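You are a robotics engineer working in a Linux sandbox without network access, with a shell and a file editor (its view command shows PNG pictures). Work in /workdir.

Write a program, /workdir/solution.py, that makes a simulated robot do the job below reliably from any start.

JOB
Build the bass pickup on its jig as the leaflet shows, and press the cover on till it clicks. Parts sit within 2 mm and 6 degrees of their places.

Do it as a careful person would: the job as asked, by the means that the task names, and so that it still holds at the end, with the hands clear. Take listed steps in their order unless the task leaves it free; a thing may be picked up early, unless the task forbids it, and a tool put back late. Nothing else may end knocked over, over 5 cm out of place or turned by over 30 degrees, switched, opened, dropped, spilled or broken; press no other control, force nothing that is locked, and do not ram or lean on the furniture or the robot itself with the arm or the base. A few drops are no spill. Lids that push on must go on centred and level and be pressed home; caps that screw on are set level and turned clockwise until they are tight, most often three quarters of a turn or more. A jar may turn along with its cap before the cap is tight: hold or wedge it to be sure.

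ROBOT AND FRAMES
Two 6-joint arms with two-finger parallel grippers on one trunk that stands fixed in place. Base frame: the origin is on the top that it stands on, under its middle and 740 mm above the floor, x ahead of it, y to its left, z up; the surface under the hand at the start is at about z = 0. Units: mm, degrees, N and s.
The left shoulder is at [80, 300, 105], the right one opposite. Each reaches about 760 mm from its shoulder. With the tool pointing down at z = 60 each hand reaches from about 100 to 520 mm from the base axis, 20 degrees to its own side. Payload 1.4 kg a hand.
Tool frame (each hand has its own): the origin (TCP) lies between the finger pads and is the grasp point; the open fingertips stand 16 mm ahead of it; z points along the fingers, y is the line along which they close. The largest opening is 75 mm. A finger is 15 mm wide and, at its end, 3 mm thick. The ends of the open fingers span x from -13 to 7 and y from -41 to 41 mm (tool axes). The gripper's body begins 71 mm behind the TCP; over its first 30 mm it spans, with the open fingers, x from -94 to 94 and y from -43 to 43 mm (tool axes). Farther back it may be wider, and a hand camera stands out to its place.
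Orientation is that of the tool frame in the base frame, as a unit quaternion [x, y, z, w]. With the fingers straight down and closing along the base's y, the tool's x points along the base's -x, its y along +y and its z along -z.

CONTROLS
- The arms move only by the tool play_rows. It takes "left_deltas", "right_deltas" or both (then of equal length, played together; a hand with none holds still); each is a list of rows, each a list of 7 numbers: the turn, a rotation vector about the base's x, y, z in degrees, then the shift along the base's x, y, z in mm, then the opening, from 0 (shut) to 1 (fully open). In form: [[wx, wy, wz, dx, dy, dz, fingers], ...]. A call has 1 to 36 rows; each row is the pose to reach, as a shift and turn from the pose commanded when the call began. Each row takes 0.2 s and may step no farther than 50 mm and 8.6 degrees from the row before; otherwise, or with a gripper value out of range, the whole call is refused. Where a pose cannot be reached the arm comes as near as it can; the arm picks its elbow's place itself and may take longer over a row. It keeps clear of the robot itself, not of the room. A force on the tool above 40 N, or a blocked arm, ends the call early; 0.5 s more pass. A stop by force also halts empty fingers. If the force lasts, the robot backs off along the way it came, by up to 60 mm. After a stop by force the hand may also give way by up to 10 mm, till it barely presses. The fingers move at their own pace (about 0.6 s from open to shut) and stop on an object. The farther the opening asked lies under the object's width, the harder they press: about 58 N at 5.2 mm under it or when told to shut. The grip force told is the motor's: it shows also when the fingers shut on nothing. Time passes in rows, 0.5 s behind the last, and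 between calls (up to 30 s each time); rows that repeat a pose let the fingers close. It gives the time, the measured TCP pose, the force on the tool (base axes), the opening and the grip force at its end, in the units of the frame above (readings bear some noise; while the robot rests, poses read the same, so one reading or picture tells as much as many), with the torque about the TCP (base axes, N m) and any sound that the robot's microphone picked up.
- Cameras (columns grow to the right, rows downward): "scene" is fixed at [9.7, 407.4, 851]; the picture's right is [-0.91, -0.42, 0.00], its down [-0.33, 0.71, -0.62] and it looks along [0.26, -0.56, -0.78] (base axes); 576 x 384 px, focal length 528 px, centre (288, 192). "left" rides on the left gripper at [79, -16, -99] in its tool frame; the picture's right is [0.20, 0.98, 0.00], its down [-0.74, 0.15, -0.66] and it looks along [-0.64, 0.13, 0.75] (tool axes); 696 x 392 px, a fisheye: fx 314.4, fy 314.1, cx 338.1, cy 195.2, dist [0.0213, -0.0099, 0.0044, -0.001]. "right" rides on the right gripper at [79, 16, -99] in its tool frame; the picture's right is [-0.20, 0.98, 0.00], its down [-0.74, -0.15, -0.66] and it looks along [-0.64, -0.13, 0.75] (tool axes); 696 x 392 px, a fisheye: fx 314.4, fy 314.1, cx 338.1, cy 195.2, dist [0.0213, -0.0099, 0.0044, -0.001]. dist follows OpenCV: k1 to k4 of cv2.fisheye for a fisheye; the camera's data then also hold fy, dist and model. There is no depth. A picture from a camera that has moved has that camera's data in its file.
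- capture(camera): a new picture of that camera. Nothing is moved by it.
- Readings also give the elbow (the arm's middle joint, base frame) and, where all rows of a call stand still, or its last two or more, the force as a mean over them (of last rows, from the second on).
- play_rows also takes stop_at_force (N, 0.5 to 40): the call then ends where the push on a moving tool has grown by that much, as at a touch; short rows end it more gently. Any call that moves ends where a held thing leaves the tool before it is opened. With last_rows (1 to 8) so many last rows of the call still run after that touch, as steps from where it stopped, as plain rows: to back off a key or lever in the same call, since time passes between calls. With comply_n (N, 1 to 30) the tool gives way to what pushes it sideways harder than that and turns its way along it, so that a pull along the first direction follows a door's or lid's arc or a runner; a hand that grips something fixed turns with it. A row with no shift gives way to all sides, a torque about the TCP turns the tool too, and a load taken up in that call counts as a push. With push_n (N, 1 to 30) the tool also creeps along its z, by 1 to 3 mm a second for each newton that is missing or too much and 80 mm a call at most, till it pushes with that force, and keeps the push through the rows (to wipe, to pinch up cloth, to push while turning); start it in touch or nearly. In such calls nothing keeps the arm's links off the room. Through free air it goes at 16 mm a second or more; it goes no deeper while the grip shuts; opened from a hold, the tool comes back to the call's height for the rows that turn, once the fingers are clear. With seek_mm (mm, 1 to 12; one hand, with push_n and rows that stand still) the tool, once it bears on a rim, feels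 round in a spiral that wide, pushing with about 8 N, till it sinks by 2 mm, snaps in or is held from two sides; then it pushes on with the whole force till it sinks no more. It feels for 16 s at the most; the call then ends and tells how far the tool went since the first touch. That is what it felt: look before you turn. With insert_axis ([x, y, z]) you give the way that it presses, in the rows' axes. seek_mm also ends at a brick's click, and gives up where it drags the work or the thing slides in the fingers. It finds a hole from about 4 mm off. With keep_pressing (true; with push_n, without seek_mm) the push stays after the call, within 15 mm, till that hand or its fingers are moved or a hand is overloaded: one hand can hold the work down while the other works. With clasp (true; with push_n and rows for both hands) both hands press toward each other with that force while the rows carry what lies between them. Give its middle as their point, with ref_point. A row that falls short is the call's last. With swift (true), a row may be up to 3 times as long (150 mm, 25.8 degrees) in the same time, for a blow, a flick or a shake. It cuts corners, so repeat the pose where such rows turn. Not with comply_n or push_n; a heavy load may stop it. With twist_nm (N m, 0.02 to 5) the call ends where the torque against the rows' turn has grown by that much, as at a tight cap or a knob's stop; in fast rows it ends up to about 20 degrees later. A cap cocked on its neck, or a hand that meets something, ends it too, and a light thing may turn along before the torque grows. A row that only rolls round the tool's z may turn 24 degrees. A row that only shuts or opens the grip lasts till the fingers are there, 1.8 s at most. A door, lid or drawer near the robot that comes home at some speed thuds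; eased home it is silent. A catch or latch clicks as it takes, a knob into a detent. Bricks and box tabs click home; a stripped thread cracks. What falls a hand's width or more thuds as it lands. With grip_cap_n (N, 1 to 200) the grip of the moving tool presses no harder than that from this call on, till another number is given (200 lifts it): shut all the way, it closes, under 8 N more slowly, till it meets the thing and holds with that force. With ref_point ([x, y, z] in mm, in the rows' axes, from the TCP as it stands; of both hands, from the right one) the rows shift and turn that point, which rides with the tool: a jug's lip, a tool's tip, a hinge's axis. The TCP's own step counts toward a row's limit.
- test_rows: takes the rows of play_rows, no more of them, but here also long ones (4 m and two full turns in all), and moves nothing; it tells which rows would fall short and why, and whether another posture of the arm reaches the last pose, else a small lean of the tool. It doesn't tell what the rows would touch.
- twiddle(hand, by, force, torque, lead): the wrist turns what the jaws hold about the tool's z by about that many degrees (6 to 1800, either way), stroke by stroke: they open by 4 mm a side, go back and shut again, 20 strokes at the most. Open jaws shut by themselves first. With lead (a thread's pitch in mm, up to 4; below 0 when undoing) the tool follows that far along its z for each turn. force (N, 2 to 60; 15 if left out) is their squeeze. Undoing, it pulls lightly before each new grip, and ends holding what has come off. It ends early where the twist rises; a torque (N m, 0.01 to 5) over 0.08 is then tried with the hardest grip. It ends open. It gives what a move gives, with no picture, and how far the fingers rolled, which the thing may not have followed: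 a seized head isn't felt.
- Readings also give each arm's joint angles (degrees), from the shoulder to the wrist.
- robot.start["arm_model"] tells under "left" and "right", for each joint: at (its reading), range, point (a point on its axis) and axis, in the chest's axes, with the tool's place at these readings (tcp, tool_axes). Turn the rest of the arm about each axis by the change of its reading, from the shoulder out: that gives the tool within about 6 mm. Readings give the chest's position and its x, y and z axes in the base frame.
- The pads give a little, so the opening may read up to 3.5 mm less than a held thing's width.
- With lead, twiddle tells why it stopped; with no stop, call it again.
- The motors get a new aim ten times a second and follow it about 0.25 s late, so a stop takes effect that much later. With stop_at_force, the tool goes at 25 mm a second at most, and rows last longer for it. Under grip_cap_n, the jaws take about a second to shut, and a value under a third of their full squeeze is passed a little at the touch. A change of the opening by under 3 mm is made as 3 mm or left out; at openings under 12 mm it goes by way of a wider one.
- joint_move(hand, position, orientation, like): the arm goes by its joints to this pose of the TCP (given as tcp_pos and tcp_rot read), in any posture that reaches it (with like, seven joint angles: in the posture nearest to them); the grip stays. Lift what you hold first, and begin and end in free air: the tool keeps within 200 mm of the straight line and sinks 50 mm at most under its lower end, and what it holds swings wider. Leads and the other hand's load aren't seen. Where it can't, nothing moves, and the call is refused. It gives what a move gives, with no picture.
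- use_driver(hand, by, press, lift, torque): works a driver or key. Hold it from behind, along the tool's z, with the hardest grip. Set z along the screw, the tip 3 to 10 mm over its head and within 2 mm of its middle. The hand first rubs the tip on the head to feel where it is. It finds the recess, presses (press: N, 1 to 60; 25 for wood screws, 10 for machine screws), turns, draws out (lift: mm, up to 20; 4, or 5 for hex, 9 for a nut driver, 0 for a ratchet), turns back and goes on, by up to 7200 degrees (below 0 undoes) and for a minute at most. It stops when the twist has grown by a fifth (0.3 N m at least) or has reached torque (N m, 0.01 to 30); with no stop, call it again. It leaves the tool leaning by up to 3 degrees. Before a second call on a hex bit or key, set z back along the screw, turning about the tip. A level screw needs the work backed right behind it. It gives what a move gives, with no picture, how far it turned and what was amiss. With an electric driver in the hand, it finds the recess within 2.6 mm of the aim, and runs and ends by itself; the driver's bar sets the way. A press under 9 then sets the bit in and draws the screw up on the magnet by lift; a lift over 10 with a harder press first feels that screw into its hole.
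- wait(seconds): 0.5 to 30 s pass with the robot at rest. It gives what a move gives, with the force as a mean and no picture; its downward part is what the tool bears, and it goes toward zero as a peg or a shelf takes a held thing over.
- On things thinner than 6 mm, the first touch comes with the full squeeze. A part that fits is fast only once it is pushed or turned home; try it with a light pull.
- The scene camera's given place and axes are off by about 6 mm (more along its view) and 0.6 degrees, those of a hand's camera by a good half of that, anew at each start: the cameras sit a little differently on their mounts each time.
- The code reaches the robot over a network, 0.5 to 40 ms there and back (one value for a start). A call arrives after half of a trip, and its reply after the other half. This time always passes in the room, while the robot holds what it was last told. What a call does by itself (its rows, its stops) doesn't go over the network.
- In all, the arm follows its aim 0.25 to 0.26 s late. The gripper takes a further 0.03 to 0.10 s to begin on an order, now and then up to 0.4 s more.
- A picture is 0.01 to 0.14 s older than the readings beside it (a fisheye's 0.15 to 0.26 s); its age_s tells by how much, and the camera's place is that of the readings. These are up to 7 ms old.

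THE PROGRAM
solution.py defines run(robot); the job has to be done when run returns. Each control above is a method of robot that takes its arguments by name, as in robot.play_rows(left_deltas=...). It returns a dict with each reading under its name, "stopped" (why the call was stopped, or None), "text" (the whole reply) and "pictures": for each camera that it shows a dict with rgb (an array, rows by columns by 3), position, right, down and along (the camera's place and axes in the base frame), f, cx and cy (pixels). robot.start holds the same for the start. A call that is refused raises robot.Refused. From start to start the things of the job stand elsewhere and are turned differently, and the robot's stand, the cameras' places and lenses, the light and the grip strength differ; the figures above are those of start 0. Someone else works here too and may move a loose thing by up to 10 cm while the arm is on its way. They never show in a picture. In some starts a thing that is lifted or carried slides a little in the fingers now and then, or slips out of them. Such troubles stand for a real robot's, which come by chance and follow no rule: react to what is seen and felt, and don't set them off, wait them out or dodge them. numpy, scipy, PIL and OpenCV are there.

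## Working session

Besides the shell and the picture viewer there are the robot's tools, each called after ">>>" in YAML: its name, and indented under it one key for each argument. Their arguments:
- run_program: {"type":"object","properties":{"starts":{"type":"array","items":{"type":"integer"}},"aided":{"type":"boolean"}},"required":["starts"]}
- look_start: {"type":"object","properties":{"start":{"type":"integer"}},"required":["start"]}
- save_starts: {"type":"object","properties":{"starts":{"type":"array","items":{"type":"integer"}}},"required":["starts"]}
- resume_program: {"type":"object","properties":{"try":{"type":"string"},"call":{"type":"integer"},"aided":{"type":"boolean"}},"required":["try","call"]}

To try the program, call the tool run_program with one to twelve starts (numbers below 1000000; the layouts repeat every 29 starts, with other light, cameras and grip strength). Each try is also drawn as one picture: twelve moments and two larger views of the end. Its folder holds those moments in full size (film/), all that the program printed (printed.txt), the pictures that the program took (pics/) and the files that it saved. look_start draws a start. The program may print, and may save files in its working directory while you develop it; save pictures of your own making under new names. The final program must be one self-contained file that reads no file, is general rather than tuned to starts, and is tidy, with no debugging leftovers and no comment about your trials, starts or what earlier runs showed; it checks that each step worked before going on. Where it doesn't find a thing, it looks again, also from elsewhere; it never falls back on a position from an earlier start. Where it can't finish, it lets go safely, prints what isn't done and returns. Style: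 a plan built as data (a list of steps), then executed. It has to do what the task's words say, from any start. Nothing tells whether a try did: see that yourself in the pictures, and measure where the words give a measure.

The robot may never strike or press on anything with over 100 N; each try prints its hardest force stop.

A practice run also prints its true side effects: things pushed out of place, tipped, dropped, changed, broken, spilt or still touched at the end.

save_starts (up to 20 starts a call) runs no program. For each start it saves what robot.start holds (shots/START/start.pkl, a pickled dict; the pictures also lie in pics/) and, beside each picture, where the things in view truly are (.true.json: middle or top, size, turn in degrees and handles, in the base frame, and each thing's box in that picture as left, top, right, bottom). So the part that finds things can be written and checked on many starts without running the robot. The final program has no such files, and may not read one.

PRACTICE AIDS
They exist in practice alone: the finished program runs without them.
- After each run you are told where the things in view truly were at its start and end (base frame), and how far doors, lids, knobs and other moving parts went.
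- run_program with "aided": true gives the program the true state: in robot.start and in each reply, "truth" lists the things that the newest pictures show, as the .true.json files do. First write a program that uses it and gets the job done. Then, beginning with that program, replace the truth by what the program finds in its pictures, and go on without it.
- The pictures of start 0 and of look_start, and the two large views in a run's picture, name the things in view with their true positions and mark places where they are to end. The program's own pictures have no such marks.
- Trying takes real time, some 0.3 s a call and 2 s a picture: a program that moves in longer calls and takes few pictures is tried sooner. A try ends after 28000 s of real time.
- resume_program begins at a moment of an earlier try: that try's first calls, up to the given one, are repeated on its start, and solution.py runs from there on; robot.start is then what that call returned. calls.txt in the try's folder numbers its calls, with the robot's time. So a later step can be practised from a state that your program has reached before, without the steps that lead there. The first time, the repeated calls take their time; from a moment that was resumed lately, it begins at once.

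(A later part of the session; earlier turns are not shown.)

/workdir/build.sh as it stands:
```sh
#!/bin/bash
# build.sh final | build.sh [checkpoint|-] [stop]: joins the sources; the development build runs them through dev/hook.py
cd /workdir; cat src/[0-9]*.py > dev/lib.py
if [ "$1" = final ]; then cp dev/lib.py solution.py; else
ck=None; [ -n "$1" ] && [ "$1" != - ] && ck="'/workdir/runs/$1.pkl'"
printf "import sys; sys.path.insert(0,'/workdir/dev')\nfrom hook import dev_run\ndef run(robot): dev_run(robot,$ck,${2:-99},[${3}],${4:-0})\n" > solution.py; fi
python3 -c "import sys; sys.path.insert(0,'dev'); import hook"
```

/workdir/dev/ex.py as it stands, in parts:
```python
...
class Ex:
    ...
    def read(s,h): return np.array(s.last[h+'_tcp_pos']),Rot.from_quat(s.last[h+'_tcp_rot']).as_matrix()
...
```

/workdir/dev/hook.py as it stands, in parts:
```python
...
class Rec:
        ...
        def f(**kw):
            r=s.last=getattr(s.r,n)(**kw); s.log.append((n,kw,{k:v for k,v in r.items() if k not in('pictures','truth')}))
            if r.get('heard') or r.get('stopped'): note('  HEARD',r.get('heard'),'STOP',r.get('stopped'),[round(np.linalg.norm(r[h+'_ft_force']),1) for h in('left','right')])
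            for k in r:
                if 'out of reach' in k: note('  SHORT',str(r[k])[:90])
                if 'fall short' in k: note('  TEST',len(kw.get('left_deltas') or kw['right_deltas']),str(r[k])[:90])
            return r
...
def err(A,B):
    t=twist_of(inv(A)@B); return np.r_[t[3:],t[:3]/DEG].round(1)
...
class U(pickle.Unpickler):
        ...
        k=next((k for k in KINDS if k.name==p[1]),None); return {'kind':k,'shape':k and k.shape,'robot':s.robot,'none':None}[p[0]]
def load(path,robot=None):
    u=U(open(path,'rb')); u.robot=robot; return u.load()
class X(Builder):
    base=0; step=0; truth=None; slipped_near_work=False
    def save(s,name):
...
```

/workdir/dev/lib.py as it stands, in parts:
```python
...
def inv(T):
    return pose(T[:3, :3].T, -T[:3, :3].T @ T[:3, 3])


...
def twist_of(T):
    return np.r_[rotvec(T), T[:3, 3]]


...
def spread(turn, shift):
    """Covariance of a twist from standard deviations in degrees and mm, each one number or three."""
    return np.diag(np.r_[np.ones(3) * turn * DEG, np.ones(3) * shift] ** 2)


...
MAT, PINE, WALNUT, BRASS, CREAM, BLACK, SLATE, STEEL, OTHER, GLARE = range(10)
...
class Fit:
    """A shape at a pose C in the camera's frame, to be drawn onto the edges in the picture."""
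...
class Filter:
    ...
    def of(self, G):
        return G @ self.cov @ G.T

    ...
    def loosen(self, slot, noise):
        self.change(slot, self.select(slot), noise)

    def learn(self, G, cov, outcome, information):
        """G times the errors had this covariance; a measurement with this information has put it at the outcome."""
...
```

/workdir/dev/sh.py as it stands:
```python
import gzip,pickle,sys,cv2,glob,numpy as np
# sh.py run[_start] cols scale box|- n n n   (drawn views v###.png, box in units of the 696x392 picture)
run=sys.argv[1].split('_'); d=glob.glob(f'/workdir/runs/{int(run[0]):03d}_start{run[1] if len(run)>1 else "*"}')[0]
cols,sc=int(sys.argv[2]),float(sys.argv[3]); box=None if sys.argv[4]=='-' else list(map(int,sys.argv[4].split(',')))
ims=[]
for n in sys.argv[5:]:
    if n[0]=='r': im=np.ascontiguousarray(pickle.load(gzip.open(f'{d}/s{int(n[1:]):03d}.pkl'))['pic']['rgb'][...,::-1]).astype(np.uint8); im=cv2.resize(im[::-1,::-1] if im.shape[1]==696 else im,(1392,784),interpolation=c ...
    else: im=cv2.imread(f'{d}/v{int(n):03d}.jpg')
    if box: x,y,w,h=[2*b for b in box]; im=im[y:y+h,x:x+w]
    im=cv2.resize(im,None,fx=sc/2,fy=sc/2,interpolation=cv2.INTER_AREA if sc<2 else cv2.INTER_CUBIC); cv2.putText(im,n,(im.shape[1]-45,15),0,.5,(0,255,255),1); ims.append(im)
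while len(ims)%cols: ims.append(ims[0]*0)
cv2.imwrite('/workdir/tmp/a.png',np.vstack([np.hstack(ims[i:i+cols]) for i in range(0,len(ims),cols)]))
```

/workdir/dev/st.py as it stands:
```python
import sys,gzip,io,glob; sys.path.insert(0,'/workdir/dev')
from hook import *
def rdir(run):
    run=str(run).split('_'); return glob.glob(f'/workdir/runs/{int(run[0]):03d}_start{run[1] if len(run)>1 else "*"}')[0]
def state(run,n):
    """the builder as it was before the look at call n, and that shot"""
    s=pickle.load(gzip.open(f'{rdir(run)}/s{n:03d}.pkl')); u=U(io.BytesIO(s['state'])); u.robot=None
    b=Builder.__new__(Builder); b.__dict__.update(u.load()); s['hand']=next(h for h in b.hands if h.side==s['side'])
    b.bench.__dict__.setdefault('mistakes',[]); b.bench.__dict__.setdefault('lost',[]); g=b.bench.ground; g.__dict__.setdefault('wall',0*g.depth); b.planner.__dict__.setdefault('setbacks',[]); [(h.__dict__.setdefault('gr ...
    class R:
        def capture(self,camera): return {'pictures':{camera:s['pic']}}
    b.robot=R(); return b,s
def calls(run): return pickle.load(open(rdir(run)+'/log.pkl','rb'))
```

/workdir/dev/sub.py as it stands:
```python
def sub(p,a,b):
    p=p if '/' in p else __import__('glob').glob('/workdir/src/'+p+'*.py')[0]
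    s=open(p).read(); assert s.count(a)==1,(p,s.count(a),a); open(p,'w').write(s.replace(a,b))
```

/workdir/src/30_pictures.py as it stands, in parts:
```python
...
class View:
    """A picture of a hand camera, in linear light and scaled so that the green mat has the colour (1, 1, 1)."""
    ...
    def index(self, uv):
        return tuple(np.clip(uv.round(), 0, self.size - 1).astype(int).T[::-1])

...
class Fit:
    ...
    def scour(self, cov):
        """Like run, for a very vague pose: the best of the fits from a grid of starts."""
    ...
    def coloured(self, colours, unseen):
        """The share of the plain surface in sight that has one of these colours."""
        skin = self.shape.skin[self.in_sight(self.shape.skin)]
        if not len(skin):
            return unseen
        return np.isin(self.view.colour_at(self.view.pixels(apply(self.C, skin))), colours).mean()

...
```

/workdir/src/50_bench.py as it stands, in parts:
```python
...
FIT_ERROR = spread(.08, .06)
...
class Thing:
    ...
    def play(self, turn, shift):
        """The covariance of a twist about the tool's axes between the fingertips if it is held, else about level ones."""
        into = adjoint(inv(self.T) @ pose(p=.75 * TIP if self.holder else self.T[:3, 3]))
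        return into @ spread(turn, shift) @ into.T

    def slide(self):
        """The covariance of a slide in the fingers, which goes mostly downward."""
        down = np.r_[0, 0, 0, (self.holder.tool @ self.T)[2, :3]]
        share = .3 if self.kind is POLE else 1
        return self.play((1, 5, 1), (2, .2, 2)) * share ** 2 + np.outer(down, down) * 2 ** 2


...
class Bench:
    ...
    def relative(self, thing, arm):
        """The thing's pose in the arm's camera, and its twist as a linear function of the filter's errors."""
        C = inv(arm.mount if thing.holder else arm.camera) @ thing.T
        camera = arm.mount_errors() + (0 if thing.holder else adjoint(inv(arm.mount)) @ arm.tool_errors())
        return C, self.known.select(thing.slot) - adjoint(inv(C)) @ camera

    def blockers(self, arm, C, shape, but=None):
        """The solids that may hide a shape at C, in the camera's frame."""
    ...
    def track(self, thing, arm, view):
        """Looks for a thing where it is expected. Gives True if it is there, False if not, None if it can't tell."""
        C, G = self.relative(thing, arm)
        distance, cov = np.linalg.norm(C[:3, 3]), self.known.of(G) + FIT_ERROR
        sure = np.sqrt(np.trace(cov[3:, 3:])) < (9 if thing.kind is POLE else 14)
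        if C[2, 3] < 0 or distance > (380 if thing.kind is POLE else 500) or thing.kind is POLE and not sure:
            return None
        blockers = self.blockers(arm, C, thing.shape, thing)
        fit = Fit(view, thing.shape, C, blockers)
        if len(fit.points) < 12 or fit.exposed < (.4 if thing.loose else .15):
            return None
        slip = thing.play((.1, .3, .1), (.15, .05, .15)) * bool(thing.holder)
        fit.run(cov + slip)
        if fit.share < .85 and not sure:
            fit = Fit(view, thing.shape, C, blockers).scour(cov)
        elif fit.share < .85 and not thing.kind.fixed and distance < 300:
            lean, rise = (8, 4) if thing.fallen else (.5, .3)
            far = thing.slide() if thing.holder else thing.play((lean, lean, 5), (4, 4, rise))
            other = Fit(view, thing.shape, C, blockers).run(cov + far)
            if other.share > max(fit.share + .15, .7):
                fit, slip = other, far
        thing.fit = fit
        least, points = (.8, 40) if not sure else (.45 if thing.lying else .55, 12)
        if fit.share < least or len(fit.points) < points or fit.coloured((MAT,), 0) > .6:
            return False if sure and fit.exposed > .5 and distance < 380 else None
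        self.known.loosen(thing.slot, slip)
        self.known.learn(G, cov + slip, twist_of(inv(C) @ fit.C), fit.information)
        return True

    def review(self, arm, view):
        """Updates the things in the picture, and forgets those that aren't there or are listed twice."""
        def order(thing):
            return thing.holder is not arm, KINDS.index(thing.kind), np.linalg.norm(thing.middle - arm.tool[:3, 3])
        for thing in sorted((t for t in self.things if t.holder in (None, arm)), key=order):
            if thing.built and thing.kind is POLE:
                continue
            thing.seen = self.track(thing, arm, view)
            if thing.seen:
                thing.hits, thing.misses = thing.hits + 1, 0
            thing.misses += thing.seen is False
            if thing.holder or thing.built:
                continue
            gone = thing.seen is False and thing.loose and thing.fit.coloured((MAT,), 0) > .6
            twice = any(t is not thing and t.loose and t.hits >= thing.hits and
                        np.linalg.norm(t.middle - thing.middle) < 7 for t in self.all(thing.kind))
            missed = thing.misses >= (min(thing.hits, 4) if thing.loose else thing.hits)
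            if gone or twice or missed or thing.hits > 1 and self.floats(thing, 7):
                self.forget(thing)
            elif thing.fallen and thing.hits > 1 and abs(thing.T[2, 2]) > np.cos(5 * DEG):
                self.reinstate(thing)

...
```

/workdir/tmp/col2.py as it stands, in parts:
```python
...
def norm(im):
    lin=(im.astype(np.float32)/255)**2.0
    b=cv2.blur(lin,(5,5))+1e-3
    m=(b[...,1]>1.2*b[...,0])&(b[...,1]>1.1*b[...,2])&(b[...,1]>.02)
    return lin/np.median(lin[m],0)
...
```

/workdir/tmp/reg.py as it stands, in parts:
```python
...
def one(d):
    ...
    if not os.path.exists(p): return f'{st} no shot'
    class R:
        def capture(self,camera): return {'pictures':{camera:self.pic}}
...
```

View /workdir/tmp/a.png

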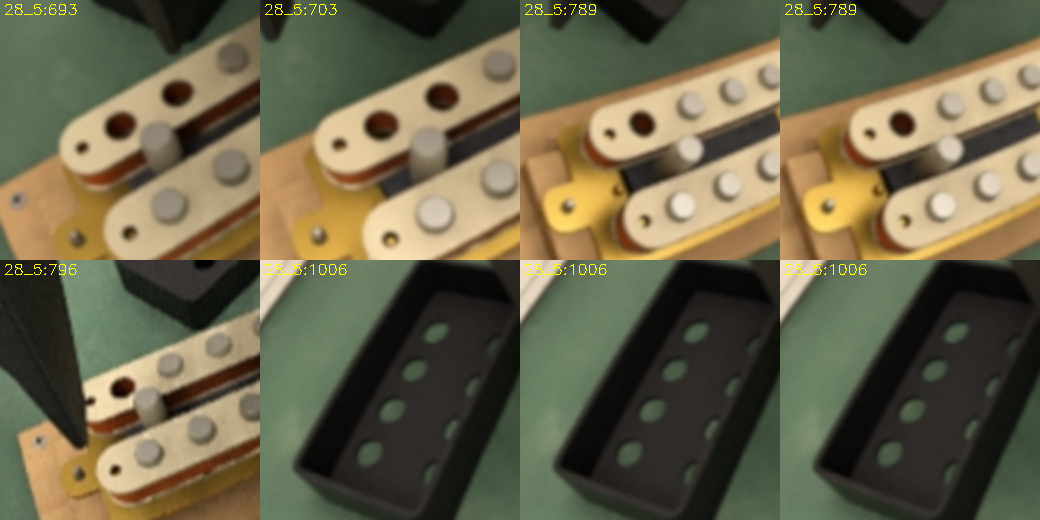

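```bash
cd /workdir; cat > tmp/a.py <<'E'
import sys; sys.path.insert(0,'dev')
from st import *
for n in (17,19,21,23,25,27):
    b,s=state('27_4',n); h=s['hand']; v=View(s['pic']); B=b.bench; h.mounts.append(inv(h.read)@v.given)
    print(n,(h.q/DEG).round(),h.read[:3,3].round(),s['pic'].get('age_s'))
    for t in B.all(JIG,RACK,STAND):
        C,G=B.relative(t,h); cov=B.known.of(G)+FIT_ERROR; f=Fit(v,t.shape,C,B.blockers(h,C,t.shape,t))
        if len(f.points)<12: continue
        f.run(cov+t.play((.3,.3,2),(5,5,2))); tw=twist_of(inv(C)@f.C); print('   ',t.kind.name,round(f.share,2),len(f.points),round(np.linalg.norm(C[:3,3])),err(C,f.C),np.r_[np.sqrt(np.diag(cov))[3:],np.sqrt(np.diag(cov))[:3]/DEG].round(1))
E
python3 tmp/a.py; python3 dev/sh.py 27_4 2 0.7 - 21 23 25 27
```

```text
17 [ 0. 27. 73. 82. 90.  0.] [ 398. -296.  119.] 0.183
    jig 0.94 30 311 [  5.5 -11.7  -6.   -0.8   0.    1.7] [17.4 22.2 16.9  3.1  2.6  2.4]
19 [ 10.  -5. 112.  81.  91.   0.] [ 228. -273.  121.] 0.17
    jig 0.94 151 354 [ 12.2 -11.1   5.3   1.2  -0.8   1.6] [10.3 13.2  4.6  0.8  0.9  2.3]
    stand 0.69 73 484 [10.  15.2  5.7  1.  -1.3 -2.4] [18.8 10.1  6.8  0.9  0.8  2.3]
    rack 1.0 115 263 [ 11.6 -16.7   3.2   1.   -0.7   1.6] [10.  10.4  3.4  0.8  0.9  2.3]
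21 [ 44.  -6. 111.  81.  90.  -1.] [ 186. -180.  127.] 0.163
    jig 0.96 163 352 [ 1.9 -6.9  0.7  0.   0.   0. ] [1.9 2.4 2.3 0.4 0.4 0.2]
    rack 1.0 117 284 [ 3.  -7.5 -0.2 -0.2 -0.  -0. ] [1.9 2.3 1.4 0.4 0.4 0.2]
23 [ 75.  -7. 112.  81.  90.  -2.] [ 106. -133.  129.] 0.165
    jig 0.95 107 377 [ 4.2 -0.4 -1.9  0.4  0.   0.2] [1.  1.  1.2 0.3 0.2 0.2]
    stand 1.0 14 471 [-0.2  1.6  0.3  0.   0.  -0. ] [1.1 1.  1.6 0.2 0.3 0.2]
    rack 1.0 128 320 [ 5.3 -2.3 -3.1  0.4 -0.2  0.2] [1.  1.1 1.1 0.3 0.2 0.2]
25 [74. 24. 74. 82. 90. -1.] [155.  20. 130.] 0.172
    jig 0.96 166 309 [ 1.9 -7.3 -4.7  0.1  0.1  0.3] [0.9 1.1 1.2 0.2 0.3 0.2]
    stand 0.98 63 351 [ 6.5  1.6 -4.9 -0.2 -0.1  0.1] [1.1 0.9 1.8 0.3 0.2 0.2]
27 [49. 22. 78. 77. 90. -0.] [284. -44. 124.] 0.188
    jig 0.96 167 256 [-0.4 -0.6 -1.4 -0.3  0.   0.1] [0.6 0.6 0.6 0.2 0.2 0.2]
    stand 0.94 74 339 [ 0.1 -0.5 -1.   0.2 -0.2  0.2] [0.7 0.6 0.8 0.2 0.2 0.2]
```

View /workdir/tmp/a.png

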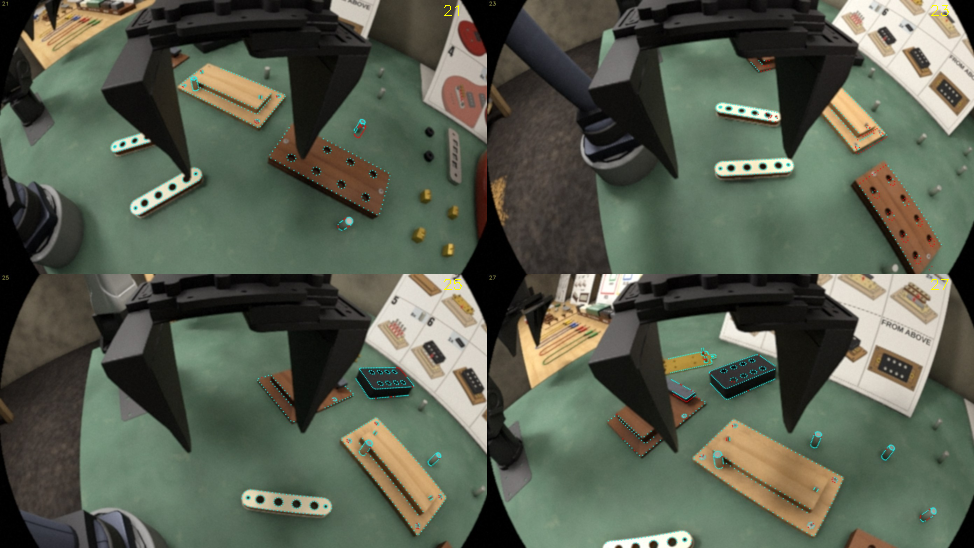

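```bash
cd /workdir; for d in runs/020_* runs/028_*; do awk -v d=${d#runs/} '$2=="look"{n++; for(i=5;i<=NF;i++) if($i~/^(ji|ra)[0-9]/){t++; v=substr($i,3)+0; if(v<60 && $i!~/\?/) {b++; s=s" "$1":"$i}}} END{print d,n,t,b+0,substr(s,1,110)}' $d/dev.txt; done
```

```text
020_start0 102 109 0 
020_start1 102 137 0 
020_start12 76 75 0 
020_start13 97 145 1  456:ji42!
020_start14 110 134 0 
020_start15 99 138 0 
020_start16 97 120 0 
020_start18 113 136 0 
020_start19 102 155 0 
020_start21 108 155 0 
020_start22 110 144 0 
020_start23 96 141 0 
028_start17 223 336 4  387:ra0! 659:ra0! 1008:ji0! 1009:ra0!
028_start2 212 272 0 
028_start24 105 118 34  21:ji59 21:ra45! 23:ji17! 23:ra20! 25:ji59 27:ji18! 29:ji10! 37:ra30! 42:ji13! 50:ji46! 56:ji46! 77:ji55! 77:
028_start25 213 350 0 
028_start5 288 433 1  135:ji58
028_start7 198 284 1  738:ra54!
```

```bash
cd /workdir; python3 - <<'E'
import sys; sys.path.insert(0,'dev')
from sub import sub
s=open('src/50_bench.py').read()
a=s.index('        slip = thing.play((.1, .3, .1)'); b=s.index('    def review(self')
s=s[:a]+'''        slot, noise = thing.slot, thing.play((.1, .3, .1), (.15, .05, .15)) * bool(thing.holder)
        fit.run(cov + noise)
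        if fit.share < .85 and not sure:
            fit = Fit(view, thing.shape, C, blockers).scour(cov)
        elif fit.share < .85 and (thing.kind.fixed or distance < 300):
            where, far = self.surprise(thing, arm)
            other = Fit(view, thing.shape, C, blockers).run(cov + G[:, where] @ far @ G[:, where].T)
            if other.share > max(fit.share + .15, .8 if thing.kind.fixed else .7):
                fit, slot, noise = other, where, far
        thing.fit = fit
        least, points = (.8, 40) if not sure else (.45 if thing.lying else .55, 12)
        if fit.share < least or len(fit.points) < points or fit.coloured((MAT,), 0) > .6:
            return False if sure and fit.exposed > .5 and distance < 380 else None
        self.known.loosen(slot, noise)
        self.known.learn(G, self.known.of(G) + FIT_ERROR, twist_of(inv(C) @ fit.C), fit.information)
        return True

    @staticmethod
    def surprise(thing, arm):
        """What is to blame if a thing isn't quite where it is expected: a slot of the filter, and its added doubt."""
        if thing.kind.fixed:
            return arm.slot[arm.HERE], spread(.6, 4)
        lean, rise = (8, 4) if thing.fallen else (.5, .3)
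        return thing.slot, thing.slide() if thing.holder else thing.play((lean, lean, 5), (4, 4, rise))

'''+s[b:]
open('src/50_bench.py','w').write(s)
E
./build.sh - 99; python3 tmp/reg.py 27_4 20_1 28_17 28_24 19_20 28_2
```

```text
027_4 bad0 6s n15  | ji94 st87 co100 co100 ra100
020_1 bad0 7s n15 co100 ji99 | st91 ba94 ba85 co100 ji93
028_17 bad0 7s n15  | ji91 ra95 co100
028_24 bad2 6s n16 ji98? co100 co100 | ba96 ji97 st93 co100 ra100 co100
019_20 bad1 8s n16  | 
028_2 bad0 6s n16 co100 | ji98 co100 ra100
```

```bash
cd /workdir; python3 - <<'E'
import sys; sys.path.insert(0,'dev')
from sub import sub
sub('50','''    @staticmethod
    def surprise(thing, arm):
        """What is to blame if a thing isn't quite where it is expected: a slot of the filter, and its added doubt."""
        if thing.kind.fixed:
''','''    def surprise(self, thing, arm, view):
        """What is to blame if a thing isn't quite where it is expected: a slot of the filter, and its added doubt."""
        if thing.kind.fixed and not any(t.seen and t.kind.fixed and t.fit.view is view for t in self.things):
''')
sub('50','self.surprise(thing, arm)','self.surprise(thing, arm, view)')
s=open('dev/hook.py').read()
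s=s.replace("def load(path,robot=None):\n    u=U(open(path,'rb')); u.robot=robot; return u.load()","def load(path,robot=None):\n    u=U(open(path,'rb')); u.robot=robot; d=u.load()\n    for t in d['bench'].things: t.seen=None\n    return d")
open('dev/hook.py','w').write(s)
s=open('dev/st.py').read()
s=s.replace("    class R:","    for t in b.bench.things: t.seen=None\n    class R:")
open('dev/st.py','w').write(s)
E
./build.sh - 99; python3 tmp/reg.py 27_4 20_1 28_17 28_24 19_20 28_2; cp -r src src_029
```

```text
027_4 bad0 6s n15  | ji94 st87 co100 co100 ra100
020_1 bad0 7s n15 co100 ji99 | st91 ba94 ba85 co100 ji93
028_17 bad1 6s n15  | ji91 ra95 co41?
028_24 bad2 6s n16 ji98? co100 co100 | ba96 ji97 st93 co100 ra100 co100
019_20 bad1 8s n16  | 
028_2 bad0 6s n16 co100 | ji98 co100 ra100
```

>>> run_program:
  starts: [24,25,26,27,28,12,30,33,35,37,40,46]
  aided: true

```text
start 24: the program ran to its end; ended at 844 s after 691 calls; force stops 0; side effects: none; picture: runs/029_start24/film.png
truly, at the start (base frame, mm): brass base plate middle [274.0, 224.0, 12.0], turned 146.0 degrees; alnico bar middle [358.0, 135.0, 18.0], turned -90.0 degrees; wound coil middle [426.0, -215.0, 6.0], turned 178.0 degrees; wound coil middle [459.0, -10.0, 6.0], turned -126.0 degrees; pole piece middle [335.0, -162.0, 11.0], turned -179.0 degrees; pole piece middle [308.0, -347.0, 11.0], turned 104.0 degrees; pole piece middle [356.0, -95.0, 20.0], turned 61.0 degrees; pole piece middle [401.0, -131.0, 11.0], turned 64.0 degrees; pole piece middle [401.0, 38.0, 11.0], turned -146.0 degrees; pole piece middle [412.0, -283.0, 11.0], turned 9.0 degrees; pickup cover middle [163.0, 10.0, 11.0], turned -33.0 degrees; knurled post nut middle [398.0, -385.0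, 5.0], turned 90.0 degrees; knurled post nut middle [458.0, -385.0, 5.0], turned 90.0 degrees; brass saddle middle [318.0, -385.0, 8.0], turned -79.0 degrees; bridge bar middle [438.0, -445.0, 5.0], turned -90.0 degrees; brass saddle middle [258.0, -385.0, 8.0], turned -99.0 degrees
truly, at the end (base frame, mm): brass base plate middle [328.0, -50.0, 29.0], turned 90.0 degrees; wound coil middle [343.0, -51.0, 35.0], turned -90.0 degrees; wound coil middle [313.0, -51.0, 35.0], turned -90.0 degrees; pole piece middle [313.0, -79.0, 34.0], turned 78.0 degrees; pickup cover middle [328.0, -50.0, 33.0], turned 90.0 degrees; brass saddle middle [258.0, -445.0, 8.0], turned -84.0 degrees; brass saddle middle [258.0, -385.0, 8.0], turned -99.0 degrees; brass saddle middle [318.0, -445.0, 8.0], turned -94.0 degrees; brass saddle middle [318.0, -385.0, 8.0], turned -79.0 degrees; knurled post nut middle [398.0, -385.0, 5.0], turned 90.0 degrees; bridge bar middle [438.0, -445.0, 5.0], turned -90.0 degrees; knurled post nut middle [458.0, -385.0, 5.0], turned 90.0 degrees; red bass body middle [383.0, -724.0, 32.0], turned -90.0 degrees
691 The pickup is built and its cover has clicked.

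start 25: the program ran to its end; ended at 701 s after 598 calls; force stops 0; side effects: none; picture: runs/029_start25/film.png
truly, at the start (base frame, mm): brass base plate middle [393.0, 247.0, 20.0], turned -111.0 degrees; alnico bar middle [358.0, 390.0, 18.0], turned -91.0 degrees; wound coil middle [387.0, 286.0, 6.0], turned 166.0 degrees; wound coil middle [159.0, 202.0, 6.0], turned 78.0 degrees; pole piece middle [179.0, -50.0, 11.0], turned -179.0 degrees; pole piece middle [506.0, 33.0, 11.0], turned -74.0 degrees; pole piece middle [511.0, 307.0, 11.0], turned 148.0 degrees; pole piece middle [244.0, 230.0, 11.0], turned 56.0 degrees; pole piece middle [205.0, 30.0, 11.0], turned 165.0 degrees; pole piece middle [366.0, 86.0, 11.0], turned -35.0 degrees; pole piece middle [236.0, 163.0, 11.0], turned 69.0 degrees; pole piece middle [425.0, -33.0, 11.0], turned -27.0 degrees; pickup cover middle [329.0, 528.0, 11.0], turned -65.0 degrees; bridge bar middle [438.0, -195.0, 5.0], turned -90.0 degrees; brass saddle middle [318.0, -195.0, 8.0], turned -94.0 degrees; red bass body middle [383.0, -474.0, 32.0], turned -90.0 degrees
truly, at the end (base frame, mm): brass base plate middle [328.0, 200.0, 29.0], turned 90.0 degrees; wound coil middle [343.0, 201.0, 35.0], turned 90.0 degrees; wound coil middle [313.0, 201.0, 35.0], turned 90.0 degrees; pole piece middle [313.0, 191.0, 34.0], turned -124.0 degrees; pole piece middle [313.0, 210.0, 34.0], turned -7.0 degrees; pole piece middle [313.0, 229.0, 34.0], turned -132.0 degrees; pole piece middle [343.0, 191.0, 34.0], turned 55.0 degrees; pole piece middle [343.0, 229.0, 34.0], turned -136.0 degrees; pole piece middle [343.0, 172.0, 34.0], turned -13.0 degrees; pole piece middle [343.0,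 210.0, 34.0], turned 81.0 degrees; pole piece middle [313.0, 172.0, 34.0], turned -124.0 degrees; pickup cover middle [328.0, 200.0, 33.0], turned -90.0 degrees; red bass body middle [383.0, -474.0, 32.0], turned -90.0 degrees; brass saddle middle [318.0, -195.0, 8.0], turned -94.0 degrees; bridge bar middle [438.0, -195.0, 5.0], turned -90.0 degrees; knurled post nut middle [398.0, -135.0, 5.0], turned 90.0 degrees
598 The pickup is built and its cover has clicked.

start 26: the program ran to its end; ended at 651 s after 568 calls; force stops 0; side effects: none; picture: runs/029_start26/film.png
truly, at the start (base frame, mm): brass base plate middle [211.0, 54.0, 23.0], turned 113.0 degrees; alnico bar middle [330.0, 343.0, 8.0], turned -85.0 degrees; wound coil middle [195.0, -48.0, 6.0], turned -62.0 degrees; wound coil middle [219.0, 63.0, 6.0], turned -5.0 degrees; pole piece middle [401.0, 222.0, 11.0], turned 73.0 degrees; pole piece middle [414.0, 14.0, 11.0], turned -176.0 degrees; pole piece middle [237.0, 239.0, 11.0], turned -116.0 degrees; pole piece middle [146.0, 192.0, 11.0], turned -147.0 degrees; pole piece middle [251.0, -136.0, 11.0], turned -119.0 degrees; pole piece middle [401.0, 81.0, 11.0], turned -99.0 degrees; pole piece middle [427.0, -74.0, 11.0], turned 141.0 degrees; pole piece middle [197.0, 203.0, 11.0], turned -103.0 degrees; pickup cover middle [458.0, 416.0, 11.0], turned 60.0 degrees; bridge bar middle [438.0, -245.0, 5.0], turned -90.0 degrees; brass saddle middle [318.0, -245.0, 8.0], turned -94.0 degrees; knurled post nut middle [398.0, -185.0, 5.0], turned 90.0 degrees
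truly, at the end (base frame, mm): brass base plate middle [328.0, 150.0, 29.0], turned 90.0 degrees; wound coil middle [313.0, 150.0, 35.0], turned -90.0 degrees; wound coil middle [343.0, 149.0, 35.0], turned -90.0 degrees; pole piece middle [313.0, 141.0, 34.0], turned 51.0 degrees; pole piece middle [343.0, 121.0, 34.0], turned 124.0 degrees; pole piece middle [313.0, 159.0, 34.0], turned -123.0 degrees; pole piece middle [343.0, 140.0, 34.0], turned -167.0 degrees; pole piece middle [343.0, 178.0, 34.0], turned -177.0 degrees; pole piece middle [313.0, 122.0, 34.0], turned -110.0 degrees; pole piece middle [343.0, 159.0, 34.0], turned 165.0 degrees; pole piece middle [313.0, 179.0, 34.0], turned -77.0 degrees; pickup cover middle [328.0, 150.0, 33.0], turned -90.0 degrees; brass saddle middle [258.0, -245.0, 8.0], turned -84.0 degrees; red bass body middle [383.0, -524.0, 32.0], turned -90.0 degrees; brass saddle middle [318.0, -245.0, 8.0], turned -94.0 degrees; brass saddle middle [258.0, -185.0, 8.0], turned -99.0 degrees
568 The pickup is built and its cover has clicked.

start 27: the program ran to its end; ended at 679 s after 573 calls; force stops 0; side effects: none; picture: runs/029_start27/film.png
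truly, at the start (base frame, mm): brass base plate middle [273.0, 91.0, 24.0], turned -21.0 degrees; alnico bar middle [358.0, 135.0, 18.0], turned -90.0 degrees; wound coil middle [142.0, -105.0, 6.0], turned 158.0 degrees; wound coil middle [469.0, -212.0, 6.0], turned -83.0 degrees; pole piece middle [310.0, -158.0, 11.0], turned 116.0 degrees; pole piece middle [232.0, -27.0, 11.0], turned -86.0 degrees; pole piece middle [354.0, -182.0, 11.0], turned -160.0 degrees; pole piece middle [291.0, -74.0, 20.0], turned -124.0 degrees; pole piece middle [447.0, 27.0, 11.0], turned 143.0 degrees; pole piece middle [155.0, -13.0, 11.0], turned 136.0 degrees; pole piece middle [213.0, -55.0, 11.0], turned 108.0 degrees; pole piece middle [402.0, -145.0, 11.0], turned -81.0 degrees; pickup cover middle [444.0, 232.0, 11.0], turned -149.0 degrees; knurled post nut middle [398.0, -385.0, 5.0], turned 90.0 degrees; knurled post nut middle [458.0, -385.0, 5.0], turned 90.0 degrees; brass saddle middle [318.0, -385.0, 8.0], turned -79.0 degrees
truly, at the end (base frame, mm): brass base plate middle [328.0, -50.0, 29.0], turned -90.0 degrees; wound coil middle [313.0, -51.0, 35.0], turned -90.0 degrees; wound coil middle [343.0, -51.0, 35.0], turned -90.0 degrees; pole piece middle [312.0, -60.0, 34.0], turned 57.0 degrees; pole piece middle [313.0, -41.0, 34.0], turned -108.0 degrees; pole piece middle [343.0, -60.0, 34.0], turned -138.0 degrees; pole piece middle [313.0, -22.0, 34.0], turned -115.0 degrees; pole piece middle [343.0, -41.0, 34.0], turned -77.0 degrees; pole piece middle [342.0, -22.0, 34.0], turned 112.0 degrees; pole piece middle [313.0, -79.0, 34.0], turned 98.0 degrees; pole piece middle [343.0, -79.0, 34.0], turned -65.0 degrees; pickup cover middle [328.0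, -50.0, 33.0], turned 90.0 degrees; brass saddle middle [258.0, -445.0, 8.0], turned -84.0 degrees; brass saddle middle [258.0, -385.0, 8.0], turned -99.0 degrees; brass saddle middle [318.0, -445.0, 8.0], turned -94.0 degrees; brass saddle middle [318.0, -385.0, 8.0], turned -79.0 degrees
573 The pickup is built and its cover has clicked.

start 28: the program ran to its end; ended at 693 s after 610 calls; force stops 0; side effects: none; picture: runs/029_start28/film.png
truly, at the start (base frame, mm): brass base plate middle [398.0, 49.0, 15.0], turned -176.0 degrees; alnico bar middle [358.0, 135.0, 18.0], turned -90.0 degrees; wound coil middle [189.0, -129.0, 6.0], turned -34.0 degrees; wound coil middle [198.0, -32.0, 6.0], turned 3.0 degrees; pole piece middle [504.0, -140.0, 11.0], turned -86.0 degrees; pole piece middle [410.0, -149.0, 11.0], turned 25.0 degrees; pole piece middle [443.0, -54.0, 11.0], turned -26.0 degrees; pole piece middle [227.0, -72.0, 11.0], turned 100.0 degrees; pole piece middle [474.0, -197.0, 11.0], turned 97.0 degrees; pole piece middle [400.0, -225.0, 11.0], turned -32.0 degrees; pole piece middle [361.0, -166.0, 11.0], turned -57.0 degrees; pole piece middle [119.0, -139.0, 11.0], turned -56.0 degrees; pickup cover middle [128.0, 83.0, 11.0], turned -98.0 degrees; knurled post nut middle [398.0, -385.0, 5.0], turned 90.0 degrees; knurled post nut middle [458.0, -385.0, 5.0], turned 90.0 degrees; brass saddle middle [318.0, -385.0, 8.0], turned -79.0 degrees
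truly, at the end (base frame, mm): brass base plate middle [328.0, -50.0, 29.0], turned 90.0 degrees; alnico bar middle [328.0, -50.0, 26.0], turned 90.0 degrees; wound coil middle [313.0, -50.0, 35.0], turned 90.0 degrees; wound coil middle [343.0, -50.0, 35.0], turned 90.0 degrees; pole piece middle [343.0, -22.0, 34.0], turned 38.0 degrees; pole piece middle [343.0, -41.0, 34.0], turned 85.0 degrees; pole piece middle [313.0, -22.0, 34.0], turned -6.0 degrees; pole piece middle [343.0, -79.0, 34.0], turned -34.0 degrees; pole piece middle [313.0, -60.0, 34.0], turned -79.0 degrees; pickup cover middle [328.0, -50.0, 33.0], turned -90.0 degrees; brass saddle middle [258.0, -445.0, 8.0], turned -84.0 degrees; brass saddle middle [258.0, -385.0, 8.0], turned -99.0 degrees; brass saddle middle [318.0, -445.0, 8.0], turned -94.0 degrees; brass saddle middle [318.0, -385.0, 8.0], turned -79.0 degrees; knurled post nut middle [398.0, -385.0, 5.0], turned 90.0 degrees; bridge bar middle [438.0, -445.0, 5.0], turned -90.0 degrees
610 The pickup is built and its cover has clicked.

start 12: the program ran to its end; ended at 608 s after 539 calls; force stops 0; side effects: none; picture: runs/029_start12/film.png
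truly, at the start (base frame, mm): brass base plate middle [249.0, 471.0, 21.0], turned -111.0 degrees; alnico bar middle [358.0, 485.0, 18.0], turned -90.0 degrees; wound coil middle [468.0, 226.0, 6.0], turned -9.0 degrees; wound coil middle [422.0, 328.0, 6.0], turned 114.0 degrees; pole piece middle [214.0, 368.0, 11.0], turned 118.0 degrees; pole piece middle [234.0, 239.0, 11.0], turned -2.0 degrees; pole piece middle [334.0, 406.0, 11.0], turned -11.0 degrees; pole piece middle [427.0, 406.0, 11.0], turned -95.0 degrees; pole piece middle [238.0, 274.0, 11.0], turned 174.0 degrees; pole piece middle [544.0, 67.0, 11.0], turned -88.0 degrees; pole piece middle [459.0, 169.0, 11.0], turned -78.0 degrees; pickup cover middle [441.0, 508.0, 11.0], turned -94.0 degrees; red bass body middle [383.0, -374.0, 32.0], turned -90.0 degrees; bridge bar middle [438.0, -95.0, 5.0], turned -90.0 degrees; pickup leaflet middle [642.0, 315.0, 133.0], turned -90.0 degrees; brass saddle middle [318.0, -95.0, 8.0], turned -94.0 degrees
truly, at the end (base frame, mm): brass base plate middle [328.0, 300.0, 29.0], turned 90.0 degrees; wound coil middle [313.0, 300.0, 35.0], turned 90.0 degrees; wound coil middle [343.0, 301.0, 35.0], turned 90.0 degrees; pole piece middle [343.0, 329.0, 34.0], turned 101.0 degrees; pole piece middle [313.0, 329.0, 34.0], turned 28.0 degrees; pole piece middle [343.0, 291.0, 34.0], turned -28.0 degrees; pole piece middle [343.0, 310.0, 34.0], turned -102.0 degrees; pole piece middle [343.0, 272.0, 34.0], turned 172.0 degrees; pole piece middle [313.0, 310.0, 34.0], turned 147.0 degrees; pole piece middle [313.0, 272.0, 34.0], turned -114.0 degrees; pole piece middle [313.0, 291.0, 34.0], turned -68.0 degrees; pickup cover middle [328.0, 300.0, 33.0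], turned 90.0 degrees; red bass body middle [383.0, -374.0, 32.0], turned -90.0 degrees; brass saddle middle [258.0, -95.0, 8.0], turned -84.0 degrees; brass saddle middle [258.0, -35.0, 8.0], turned -99.0 degrees
539 The pickup is built and its cover has clicked.

start 30: the program ran to its end; ended at 650 s after 571 calls; force stops 0; side effects: none; picture: runs/029_start30/film.png
truly, at the start (base frame, mm): brass base plate middle [210.0, -174.0, 19.0], turned -84.0 degrees; alnico bar middle [358.0, 35.0, 18.0], turned -90.0 degrees; wound coil middle [185.0, -193.0, 6.0], turned -4.0 degrees; wound coil middle [414.0, -186.0, 6.0], turned 156.0 degrees; pole piece middle [389.0, -362.0, 11.0], turned 153.0 degrees; pole piece middle [457.0, -71.0, 11.0], turned 144.0 degrees; pole piece middle [420.0, -21.0, 11.0], turned 159.0 degrees; pole piece middle [354.0, -257.0, 11.0], turned 114.0 degrees; pole piece middle [385.0, -236.0, 11.0], turned -27.0 degrees; pole piece middle [276.0, -228.0, 11.0], turned -128.0 degrees; pole piece middle [342.0, -322.0, 11.0], turned -151.0 degrees; pole piece middle [268.0, -194.0, 11.0], turned -6.0 degrees; pickup cover middle [302.0, 157.0, 11.0], turned 22.0 degrees; knurled post nut middle [398.0, -485.0, 5.0], turned 90.0 degrees; knurled post nut middle [458.0, -485.0, 5.0], turned 90.0 degrees; brass saddle middle [318.0, -485.0, 8.0], turned -79.0 degrees
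truly, at the end (base frame, mm): brass base plate middle [328.0, -150.0, 29.0], turned -90.0 degrees; wound coil middle [313.0, -150.0, 35.0], turned -90.0 degrees; pole piece middle [343.0, -178.0, 34.0], turned -178.0 degrees; pole piece middle [343.0, -121.0, 34.0], turned 56.0 degrees; pole piece middle [343.0, -140.0, 34.0], turned 63.0 degrees; pole piece middle [312.0, -178.0, 34.0], turned 139.0 degrees; pole piece middle [313.0, -159.0, 34.0], turned -16.0 degrees; pole piece middle [313.0, -140.0, 34.0], turned -102.0 degrees; pole piece middle [343.0, -159.0, 34.0], turned -129.0 degrees; pole piece middle [313.0, -121.0, 34.0], turned -12.0 degrees; pickup cover middle [328.0, -150.0, 33.0], turned -90.0 degrees; brass saddle middle [258.0, -485.0, 8.0], turned -99.0 degrees; brass saddle middle [258.0, -545.0, 8.0], turned -84.0 degrees; brass saddle middle [318.0, -485.0, 8.0], turned -79.0 degrees; brass saddle middle [318.0, -545.0, 8.0], turned -94.0 degrees; knurled post nut middle [398.0, -485.0, 5.0], turned 90.0 degrees
571 The pickup is built and its cover has clicked.

start 33: the program ran to its end; ended at 728 s after 627 calls; force stops 0; side effects: none; picture: runs/029_start33/film.png
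truly, at the start (base frame, mm): brass base plate middle [435.0, 204.0, 9.0], turned -35.0 degrees; alnico bar middle [358.0, 135.0, 18.0], turned -90.0 degrees; wound coil middle [180.0, -7.0, 6.0], turned 143.0 degrees; wound coil middle [148.0, -92.0, 6.0], turned -21.0 degrees; pole piece middle [300.0, -2.0, 20.0], turned -44.0 degrees; pole piece middle [374.0, -253.0, 11.0], turned -55.0 degrees; pole piece middle [555.0, -262.0, 11.0], turned 10.0 degrees; pole piece middle [479.0, -1.0, 11.0], turned -131.0 degrees; pole piece middle [397.0, -78.0, 11.0], turned -46.0 degrees; pole piece middle [435.0, -175.0, 11.0], turned -7.0 degrees; pole piece middle [225.0, -281.0, 11.0], turned 83.0 degrees; pole piece middle [481.0, -272.0, 11.0], turned 97.0 degrees; pickup cover middle [455.0, 77.0, 11.0], turned 160.0 degrees; knurled post nut middle [398.0, -385.0, 5.0], turned 90.0 degrees; knurled post nut middle [458.0, -385.0, 5.0], turned 90.0 degrees; brass saddle middle [318.0, -385.0, 8.0], turned -79.0 degrees
truly, at the end (base frame, mm): brass base plate middle [328.0, -50.0, 29.0], turned -90.0 degrees; wound coil middle [313.0, -50.0, 35.0], turned 90.0 degrees; pole piece middle [313.0, -79.0, 34.0], turned -64.0 degrees; pole piece middle [343.0, -22.0, 34.0], turned -11.0 degrees; pole piece middle [343.0, -79.0, 34.0], turned 86.0 degrees; pole piece middle [313.0, -41.0, 34.0], turned -124.0 degrees; pole piece middle [313.0, -60.0, 34.0], turned -46.0 degrees; pole piece middle [313.0, -22.0, 34.0], turned 14.0 degrees; pole piece middle [343.0, -41.0, 34.0], turned 123.0 degrees; pole piece middle [343.0, -59.0, 34.0], turned 126.0 degrees; pickup cover middle [328.0, -50.0, 33.0], turned 91.0 degrees; brass saddle middle [258.0, -445.0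, 8.0], turned -84.0 degrees; brass saddle middle [258.0, -385.0, 8.0], turned -99.0 degrees; brass saddle middle [318.0, -445.0, 8.0], turned -94.0 degrees; brass saddle middle [318.0, -385.0, 8.0], turned -79.0 degrees; knurled post nut middle [398.0, -385.0, 5.0], turned 90.0 degrees
627 The pickup is built and its cover has clicked.

start 35: the program ran to its end; ended at 787 s after 647 calls; force stops 0; side effects: none; picture: runs/029_start35/film.png
truly, at the start (base frame, mm): brass base plate middle [362.0, 190.0, 9.0], turned -92.0 degrees; alnico bar middle [290.0, 186.0, 8.0], turned -91.0 degrees; wound coil middle [183.0, -51.0, 6.0], turned 10.0 degrees; wound coil middle [364.0, -237.0, 6.0], turned 95.0 degrees; pole piece middle [308.0, -154.0, 11.0], turned -90.0 degrees; pole piece middle [462.0, -253.0, 11.0], turned -60.0 degrees; pole piece middle [415.0, -235.0, 11.0], turned -83.0 degrees; pickup cover middle [395.0, 15.0, 11.0], turned -37.0 degrees; knurled post nut middle [408.0, -335.0, 5.0], turned 90.0 degrees; knurled post nut middle [348.0, -335.0, 5.0], turned 90.0 degrees; bridge bar middle [388.0, -395.0, 5.0], turned -90.0 degrees; brass saddle middle [268.0, -335.0, 8.0], turned -79.0 degrees; brass saddle middle [268.0, -395.0, 8.0], turned -94.0 degrees; brass saddle middle [208.0, -335.0, 8.0], turned -99.0 degrees; brass saddle middle [208.0, -395.0, 8.0], turned -84.0 degrees; bridge leaflet middle [592.0, -530.0, 133.0], turned -90.0 degrees
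truly, at the end (base frame, mm): brass base plate middle [278.0, 0.0, 29.0], turned -90.0 degrees; pole piece middle [293.0, -10.0, 34.0], turned -57.0 degrees; pole piece middle [263.0, -29.0, 34.0], turned -34.0 degrees; pole piece middle [263.0, 9.0, 34.0], turned 64.0 degrees; pole piece middle [293.0, -29.0, 34.0], turned -79.0 degrees; pole piece middle [293.0, 28.0, 34.0], turned 16.0 degrees; pole piece middle [263.0, 28.0, 34.0], turned 56.0 degrees; pole piece middle [293.0, 9.0, 34.0], turned 11.0 degrees; pole piece middle [263.0, -10.0, 34.0], turned 34.0 degrees; pickup cover middle [278.0, 0.0, 33.0], turned -90.0 degrees; brass saddle middle [208.0, -395.0, 8.0], turned -84.0 degrees; brass saddle middle [268.0, -395.0, 8.0], turned -94.0 degrees; brass saddle middle [208.0, -335.0, 8.0], turned -99.0 degrees; brass saddle middle [268.0, -335.0, 8.0], turned -79.0 degrees; knurled post nut middle [348.0, -335.0, 5.0], turned 90.0 degrees; bridge bar middle [388.0, -395.0, 5.0], turned -90.0 degrees
647 The pickup is built and its cover has clicked.

start 37: the program ran to its end; ended at 761 s after 674 calls; force stops 0; side effects: none; picture: runs/029_start37/film.png
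truly, at the start (base frame, mm): brass base plate middle [268.0, 384.0, 21.0], turned -94.0 degrees; alnico bar middle [308.0, 435.0, 18.0], turned -90.0 degrees; wound coil middle [349.0, 43.0, 6.0], turned -30.0 degrees; wound coil middle [107.0, 80.0, 6.0], turned 90.0 degrees; pole piece middle [171.0, 141.0, 11.0], turned -134.0 degrees; pole piece middle [189.0, 182.0, 11.0], turned 25.0 degrees; pole piece middle [209.0, 332.0, 11.0], turned 20.0 degrees; pole piece middle [151.0, 22.0, 11.0], turned 93.0 degrees; pole piece middle [110.0, 153.0, 11.0], turned 25.0 degrees; pole piece middle [246.0, 227.0, 20.0], turned -26.0 degrees; pole piece middle [58.0, 87.0, 11.0], turned -78.0 degrees; pole piece middle [299.0, -18.0, 11.0], turned -40.0 degrees; pickup cover middle [384.0, 241.0, 11.0], turned -2.0 degrees; red bass body middle [333.0, -424.0, 32.0], turned -90.0 degrees; pickup leaflet middle [582.0, 280.0, 133.0], turned -90.0 degrees; bridge leaflet middle [592.0, -280.0, 133.0], turned -90.0 degrees
truly, at the end (base frame, mm): brass base plate middle [278.0, 250.0, 29.0], turned 90.0 degrees; wound coil middle [293.0, 250.0, 35.0], turned -90.0 degrees; wound coil middle [263.0, 251.0, 35.0], turned 90.0 degrees; pole piece middle [293.0, 279.0, 34.0], turned -80.0 degrees; pole piece middle [293.0, 241.0, 34.0], turned 56.0 degrees; pole piece middle [293.0, 260.0, 34.0], turned -36.0 degrees; pole piece middle [263.0, 241.0, 34.0], turned 142.0 degrees; pole piece middle [263.0, 222.0, 34.0], turned 32.0 degrees; pole piece middle [293.0, 222.0, 34.0], turned -41.0 degrees; pole piece middle [263.0, 260.0, 34.0], turned -100.0 degrees; pole piece middle [263.0, 279.0, 34.0], turned 10.0 degrees; pickup cover middle [278.0, 250.0, 33.0],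 turned -90.0 degrees; red bass body middle [333.0, -424.0, 32.0], turned -90.0 degrees; brass saddle middle [208.0, -145.0, 8.0], turned -84.0 degrees; brass saddle middle [268.0, -85.0, 8.0], turned -79.0 degrees; bridge leaflet middle [592.0, -280.0, 133.0], turned -90.0 degrees
674 The pickup is built and its cover has clicked.

start 40: the program ran to its end; ended at 844 s after 739 calls; force stops 0; side effects: none; picture: runs/029_start40/film.png
truly, at the start (base frame, mm): brass base plate middle [216.0, 356.0, 12.0], turned -102.0 degrees; alnico bar middle [341.0, 393.0, 8.0], turned -90.0 degrees; wound coil middle [397.0, 59.0, 6.0], turned 63.0 degrees; wound coil middle [427.0, -64.0, 6.0], turned -145.0 degrees; pole piece middle [417.0, 274.0, 11.0], turned 31.0 degrees; pole piece middle [221.0, 139.0, 11.0], turned -152.0 degrees; pole piece middle [244.0, 190.0, 11.0], turned 151.0 degrees; pole piece middle [407.0, 167.0, 11.0], turned -180.0 degrees; pole piece middle [310.0, 107.0, 5.0], turned -180.0 degrees; pole piece middle [441.0, 203.0, 11.0], turned -123.0 degrees; pole piece middle [154.0, 66.0, 11.0], turned 162.0 degrees; pole piece middle [208.0, 227.0, 11.0], turned -38.0 degrees; pickup cover middle [422.0, 441.0, 11.0], turned -73.0 degrees; bridge bar middle [438.0, -195.0, 5.0], turned -90.0 degrees; brass saddle middle [318.0, -195.0, 8.0], turned -94.0 degrees; red bass body middle [383.0, -474.0, 32.0], turned -90.0 degrees
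truly, at the end (base frame, mm): brass base plate middle [328.0, 200.0, 29.0], turned 90.0 degrees; wound coil middle [343.0, 201.0, 35.0], turned 90.0 degrees; wound coil middle [313.0, 200.0, 35.0], turned -90.0 degrees; pole piece middle [343.0, 210.0, 34.0], turned 23.0 degrees; pole piece middle [313.0, 172.0, 34.0], turned -145.0 degrees; pole piece middle [343.0, 191.0, 34.0], turned 157.0 degrees; pole piece middle [343.0, 172.0, 34.0], turned -170.0 degrees; pole piece middle [313.0, 229.0, 34.0], turned -106.0 degrees; pole piece middle [343.0, 229.0, 34.0], turned -124.0 degrees; pole piece middle [313.0, 210.0, 34.0], turned -126.0 degrees; pole piece middle [313.0, 191.0, 34.0], turned -29.0 degrees; pickup cover middle [328.0, 200.0, 33.0], turned -90.0 degrees; red bass body middle [383.0, -474.0, 32.0], turned -90.0 degrees; brass saddle middle [258.0, -195.0, 8.0], turned -84.0 degrees; brass saddle middle [318.0, -195.0, 8.0], turned -94.0 degrees; bridge bar middle [438.0, -195.0, 5.0], turned -90.0 degrees
739 The pickup is built and its cover has clicked.

start 46: the program ran to its end; ended at 682 s after 590 calls; force stops 0; side effects: none; picture: runs/029_start46/film.png
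truly, at the start (base frame, mm): brass base plate middle [312.0, 389.0, 9.0], turned -101.0 degrees; alnico bar middle [234.0, 397.0, 8.0], turned -87.0 degrees; wound coil middle [156.0, 100.0, 6.0], turned 15.0 degrees; wound coil middle [306.0, 45.0, 6.0], turned -21.0 degrees; pole piece middle [128.0, 268.0, 11.0], turned 163.0 degrees; pole piece middle [392.0, -6.0, 11.0], turned 178.0 degrees; pole piece middle [301.0, -19.0, 11.0], turned 160.0 degrees; pole piece middle [131.0, 159.0, 11.0], turned -38.0 degrees; pole piece middle [391.0, 101.0, 11.0], turned 90.0 degrees; pole piece middle [237.0, 293.0, 5.0], turned -177.0 degrees; pole piece middle [26.0, 104.0, 11.0], turned -57.0 degrees; pole piece middle [116.0, 28.0, 11.0], turned 71.0 degrees; pickup cover middle [329.0, 227.0, 11.0], turned 26.0 degrees; bridge leaflet middle [542.0, -330.0, 133.0], turned -90.0 degrees; bridge bar middle [338.0, -195.0, 5.0], turned -90.0 degrees; pickup leaflet middle [542.0, 200.0, 133.0], turned -90.0 degrees
truly, at the end (base frame, mm): brass base plate middle [228.0, 200.0, 29.0], turned 90.0 degrees; wound coil middle [242.0, 200.0, 35.0], turned 90.0 degrees; wound coil middle [213.0, 200.0, 35.0], turned -90.0 degrees; pole piece middle [242.0, 191.0, 34.0], turned 60.0 degrees; pole piece middle [212.0, 210.0, 34.0], turned -124.0 degrees; pole piece middle [213.0, 191.0, 34.0], turned 180.0 degrees; pole piece middle [243.0, 172.0, 34.0], turned -24.0 degrees; pole piece middle [242.0, 210.0, 34.0], turned 137.0 degrees; pole piece middle [213.0, 228.0, 34.0], turned 74.0 degrees; pole piece middle [212.0, 172.0, 34.0], turned -54.0 degrees; pole piece middle [243.0, 229.0, 34.0], turned 135.0 degrees; pickup cover middle [228.0, 200.0, 33.0], turned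 -90.0 degrees; red bass body middle [283.0, -474.0, 32.0], turned -90.0 degrees; bridge bar middle [338.0, -195.0, 5.0], turned -90.0 degrees; brass saddle middle [158.0, -135.0, 8.0], turned -99.0 degrees; brass saddle middle [218.0, -135.0, 8.0], turned -79.0 degrees
590 The pickup is built and its cover has clicked.
```

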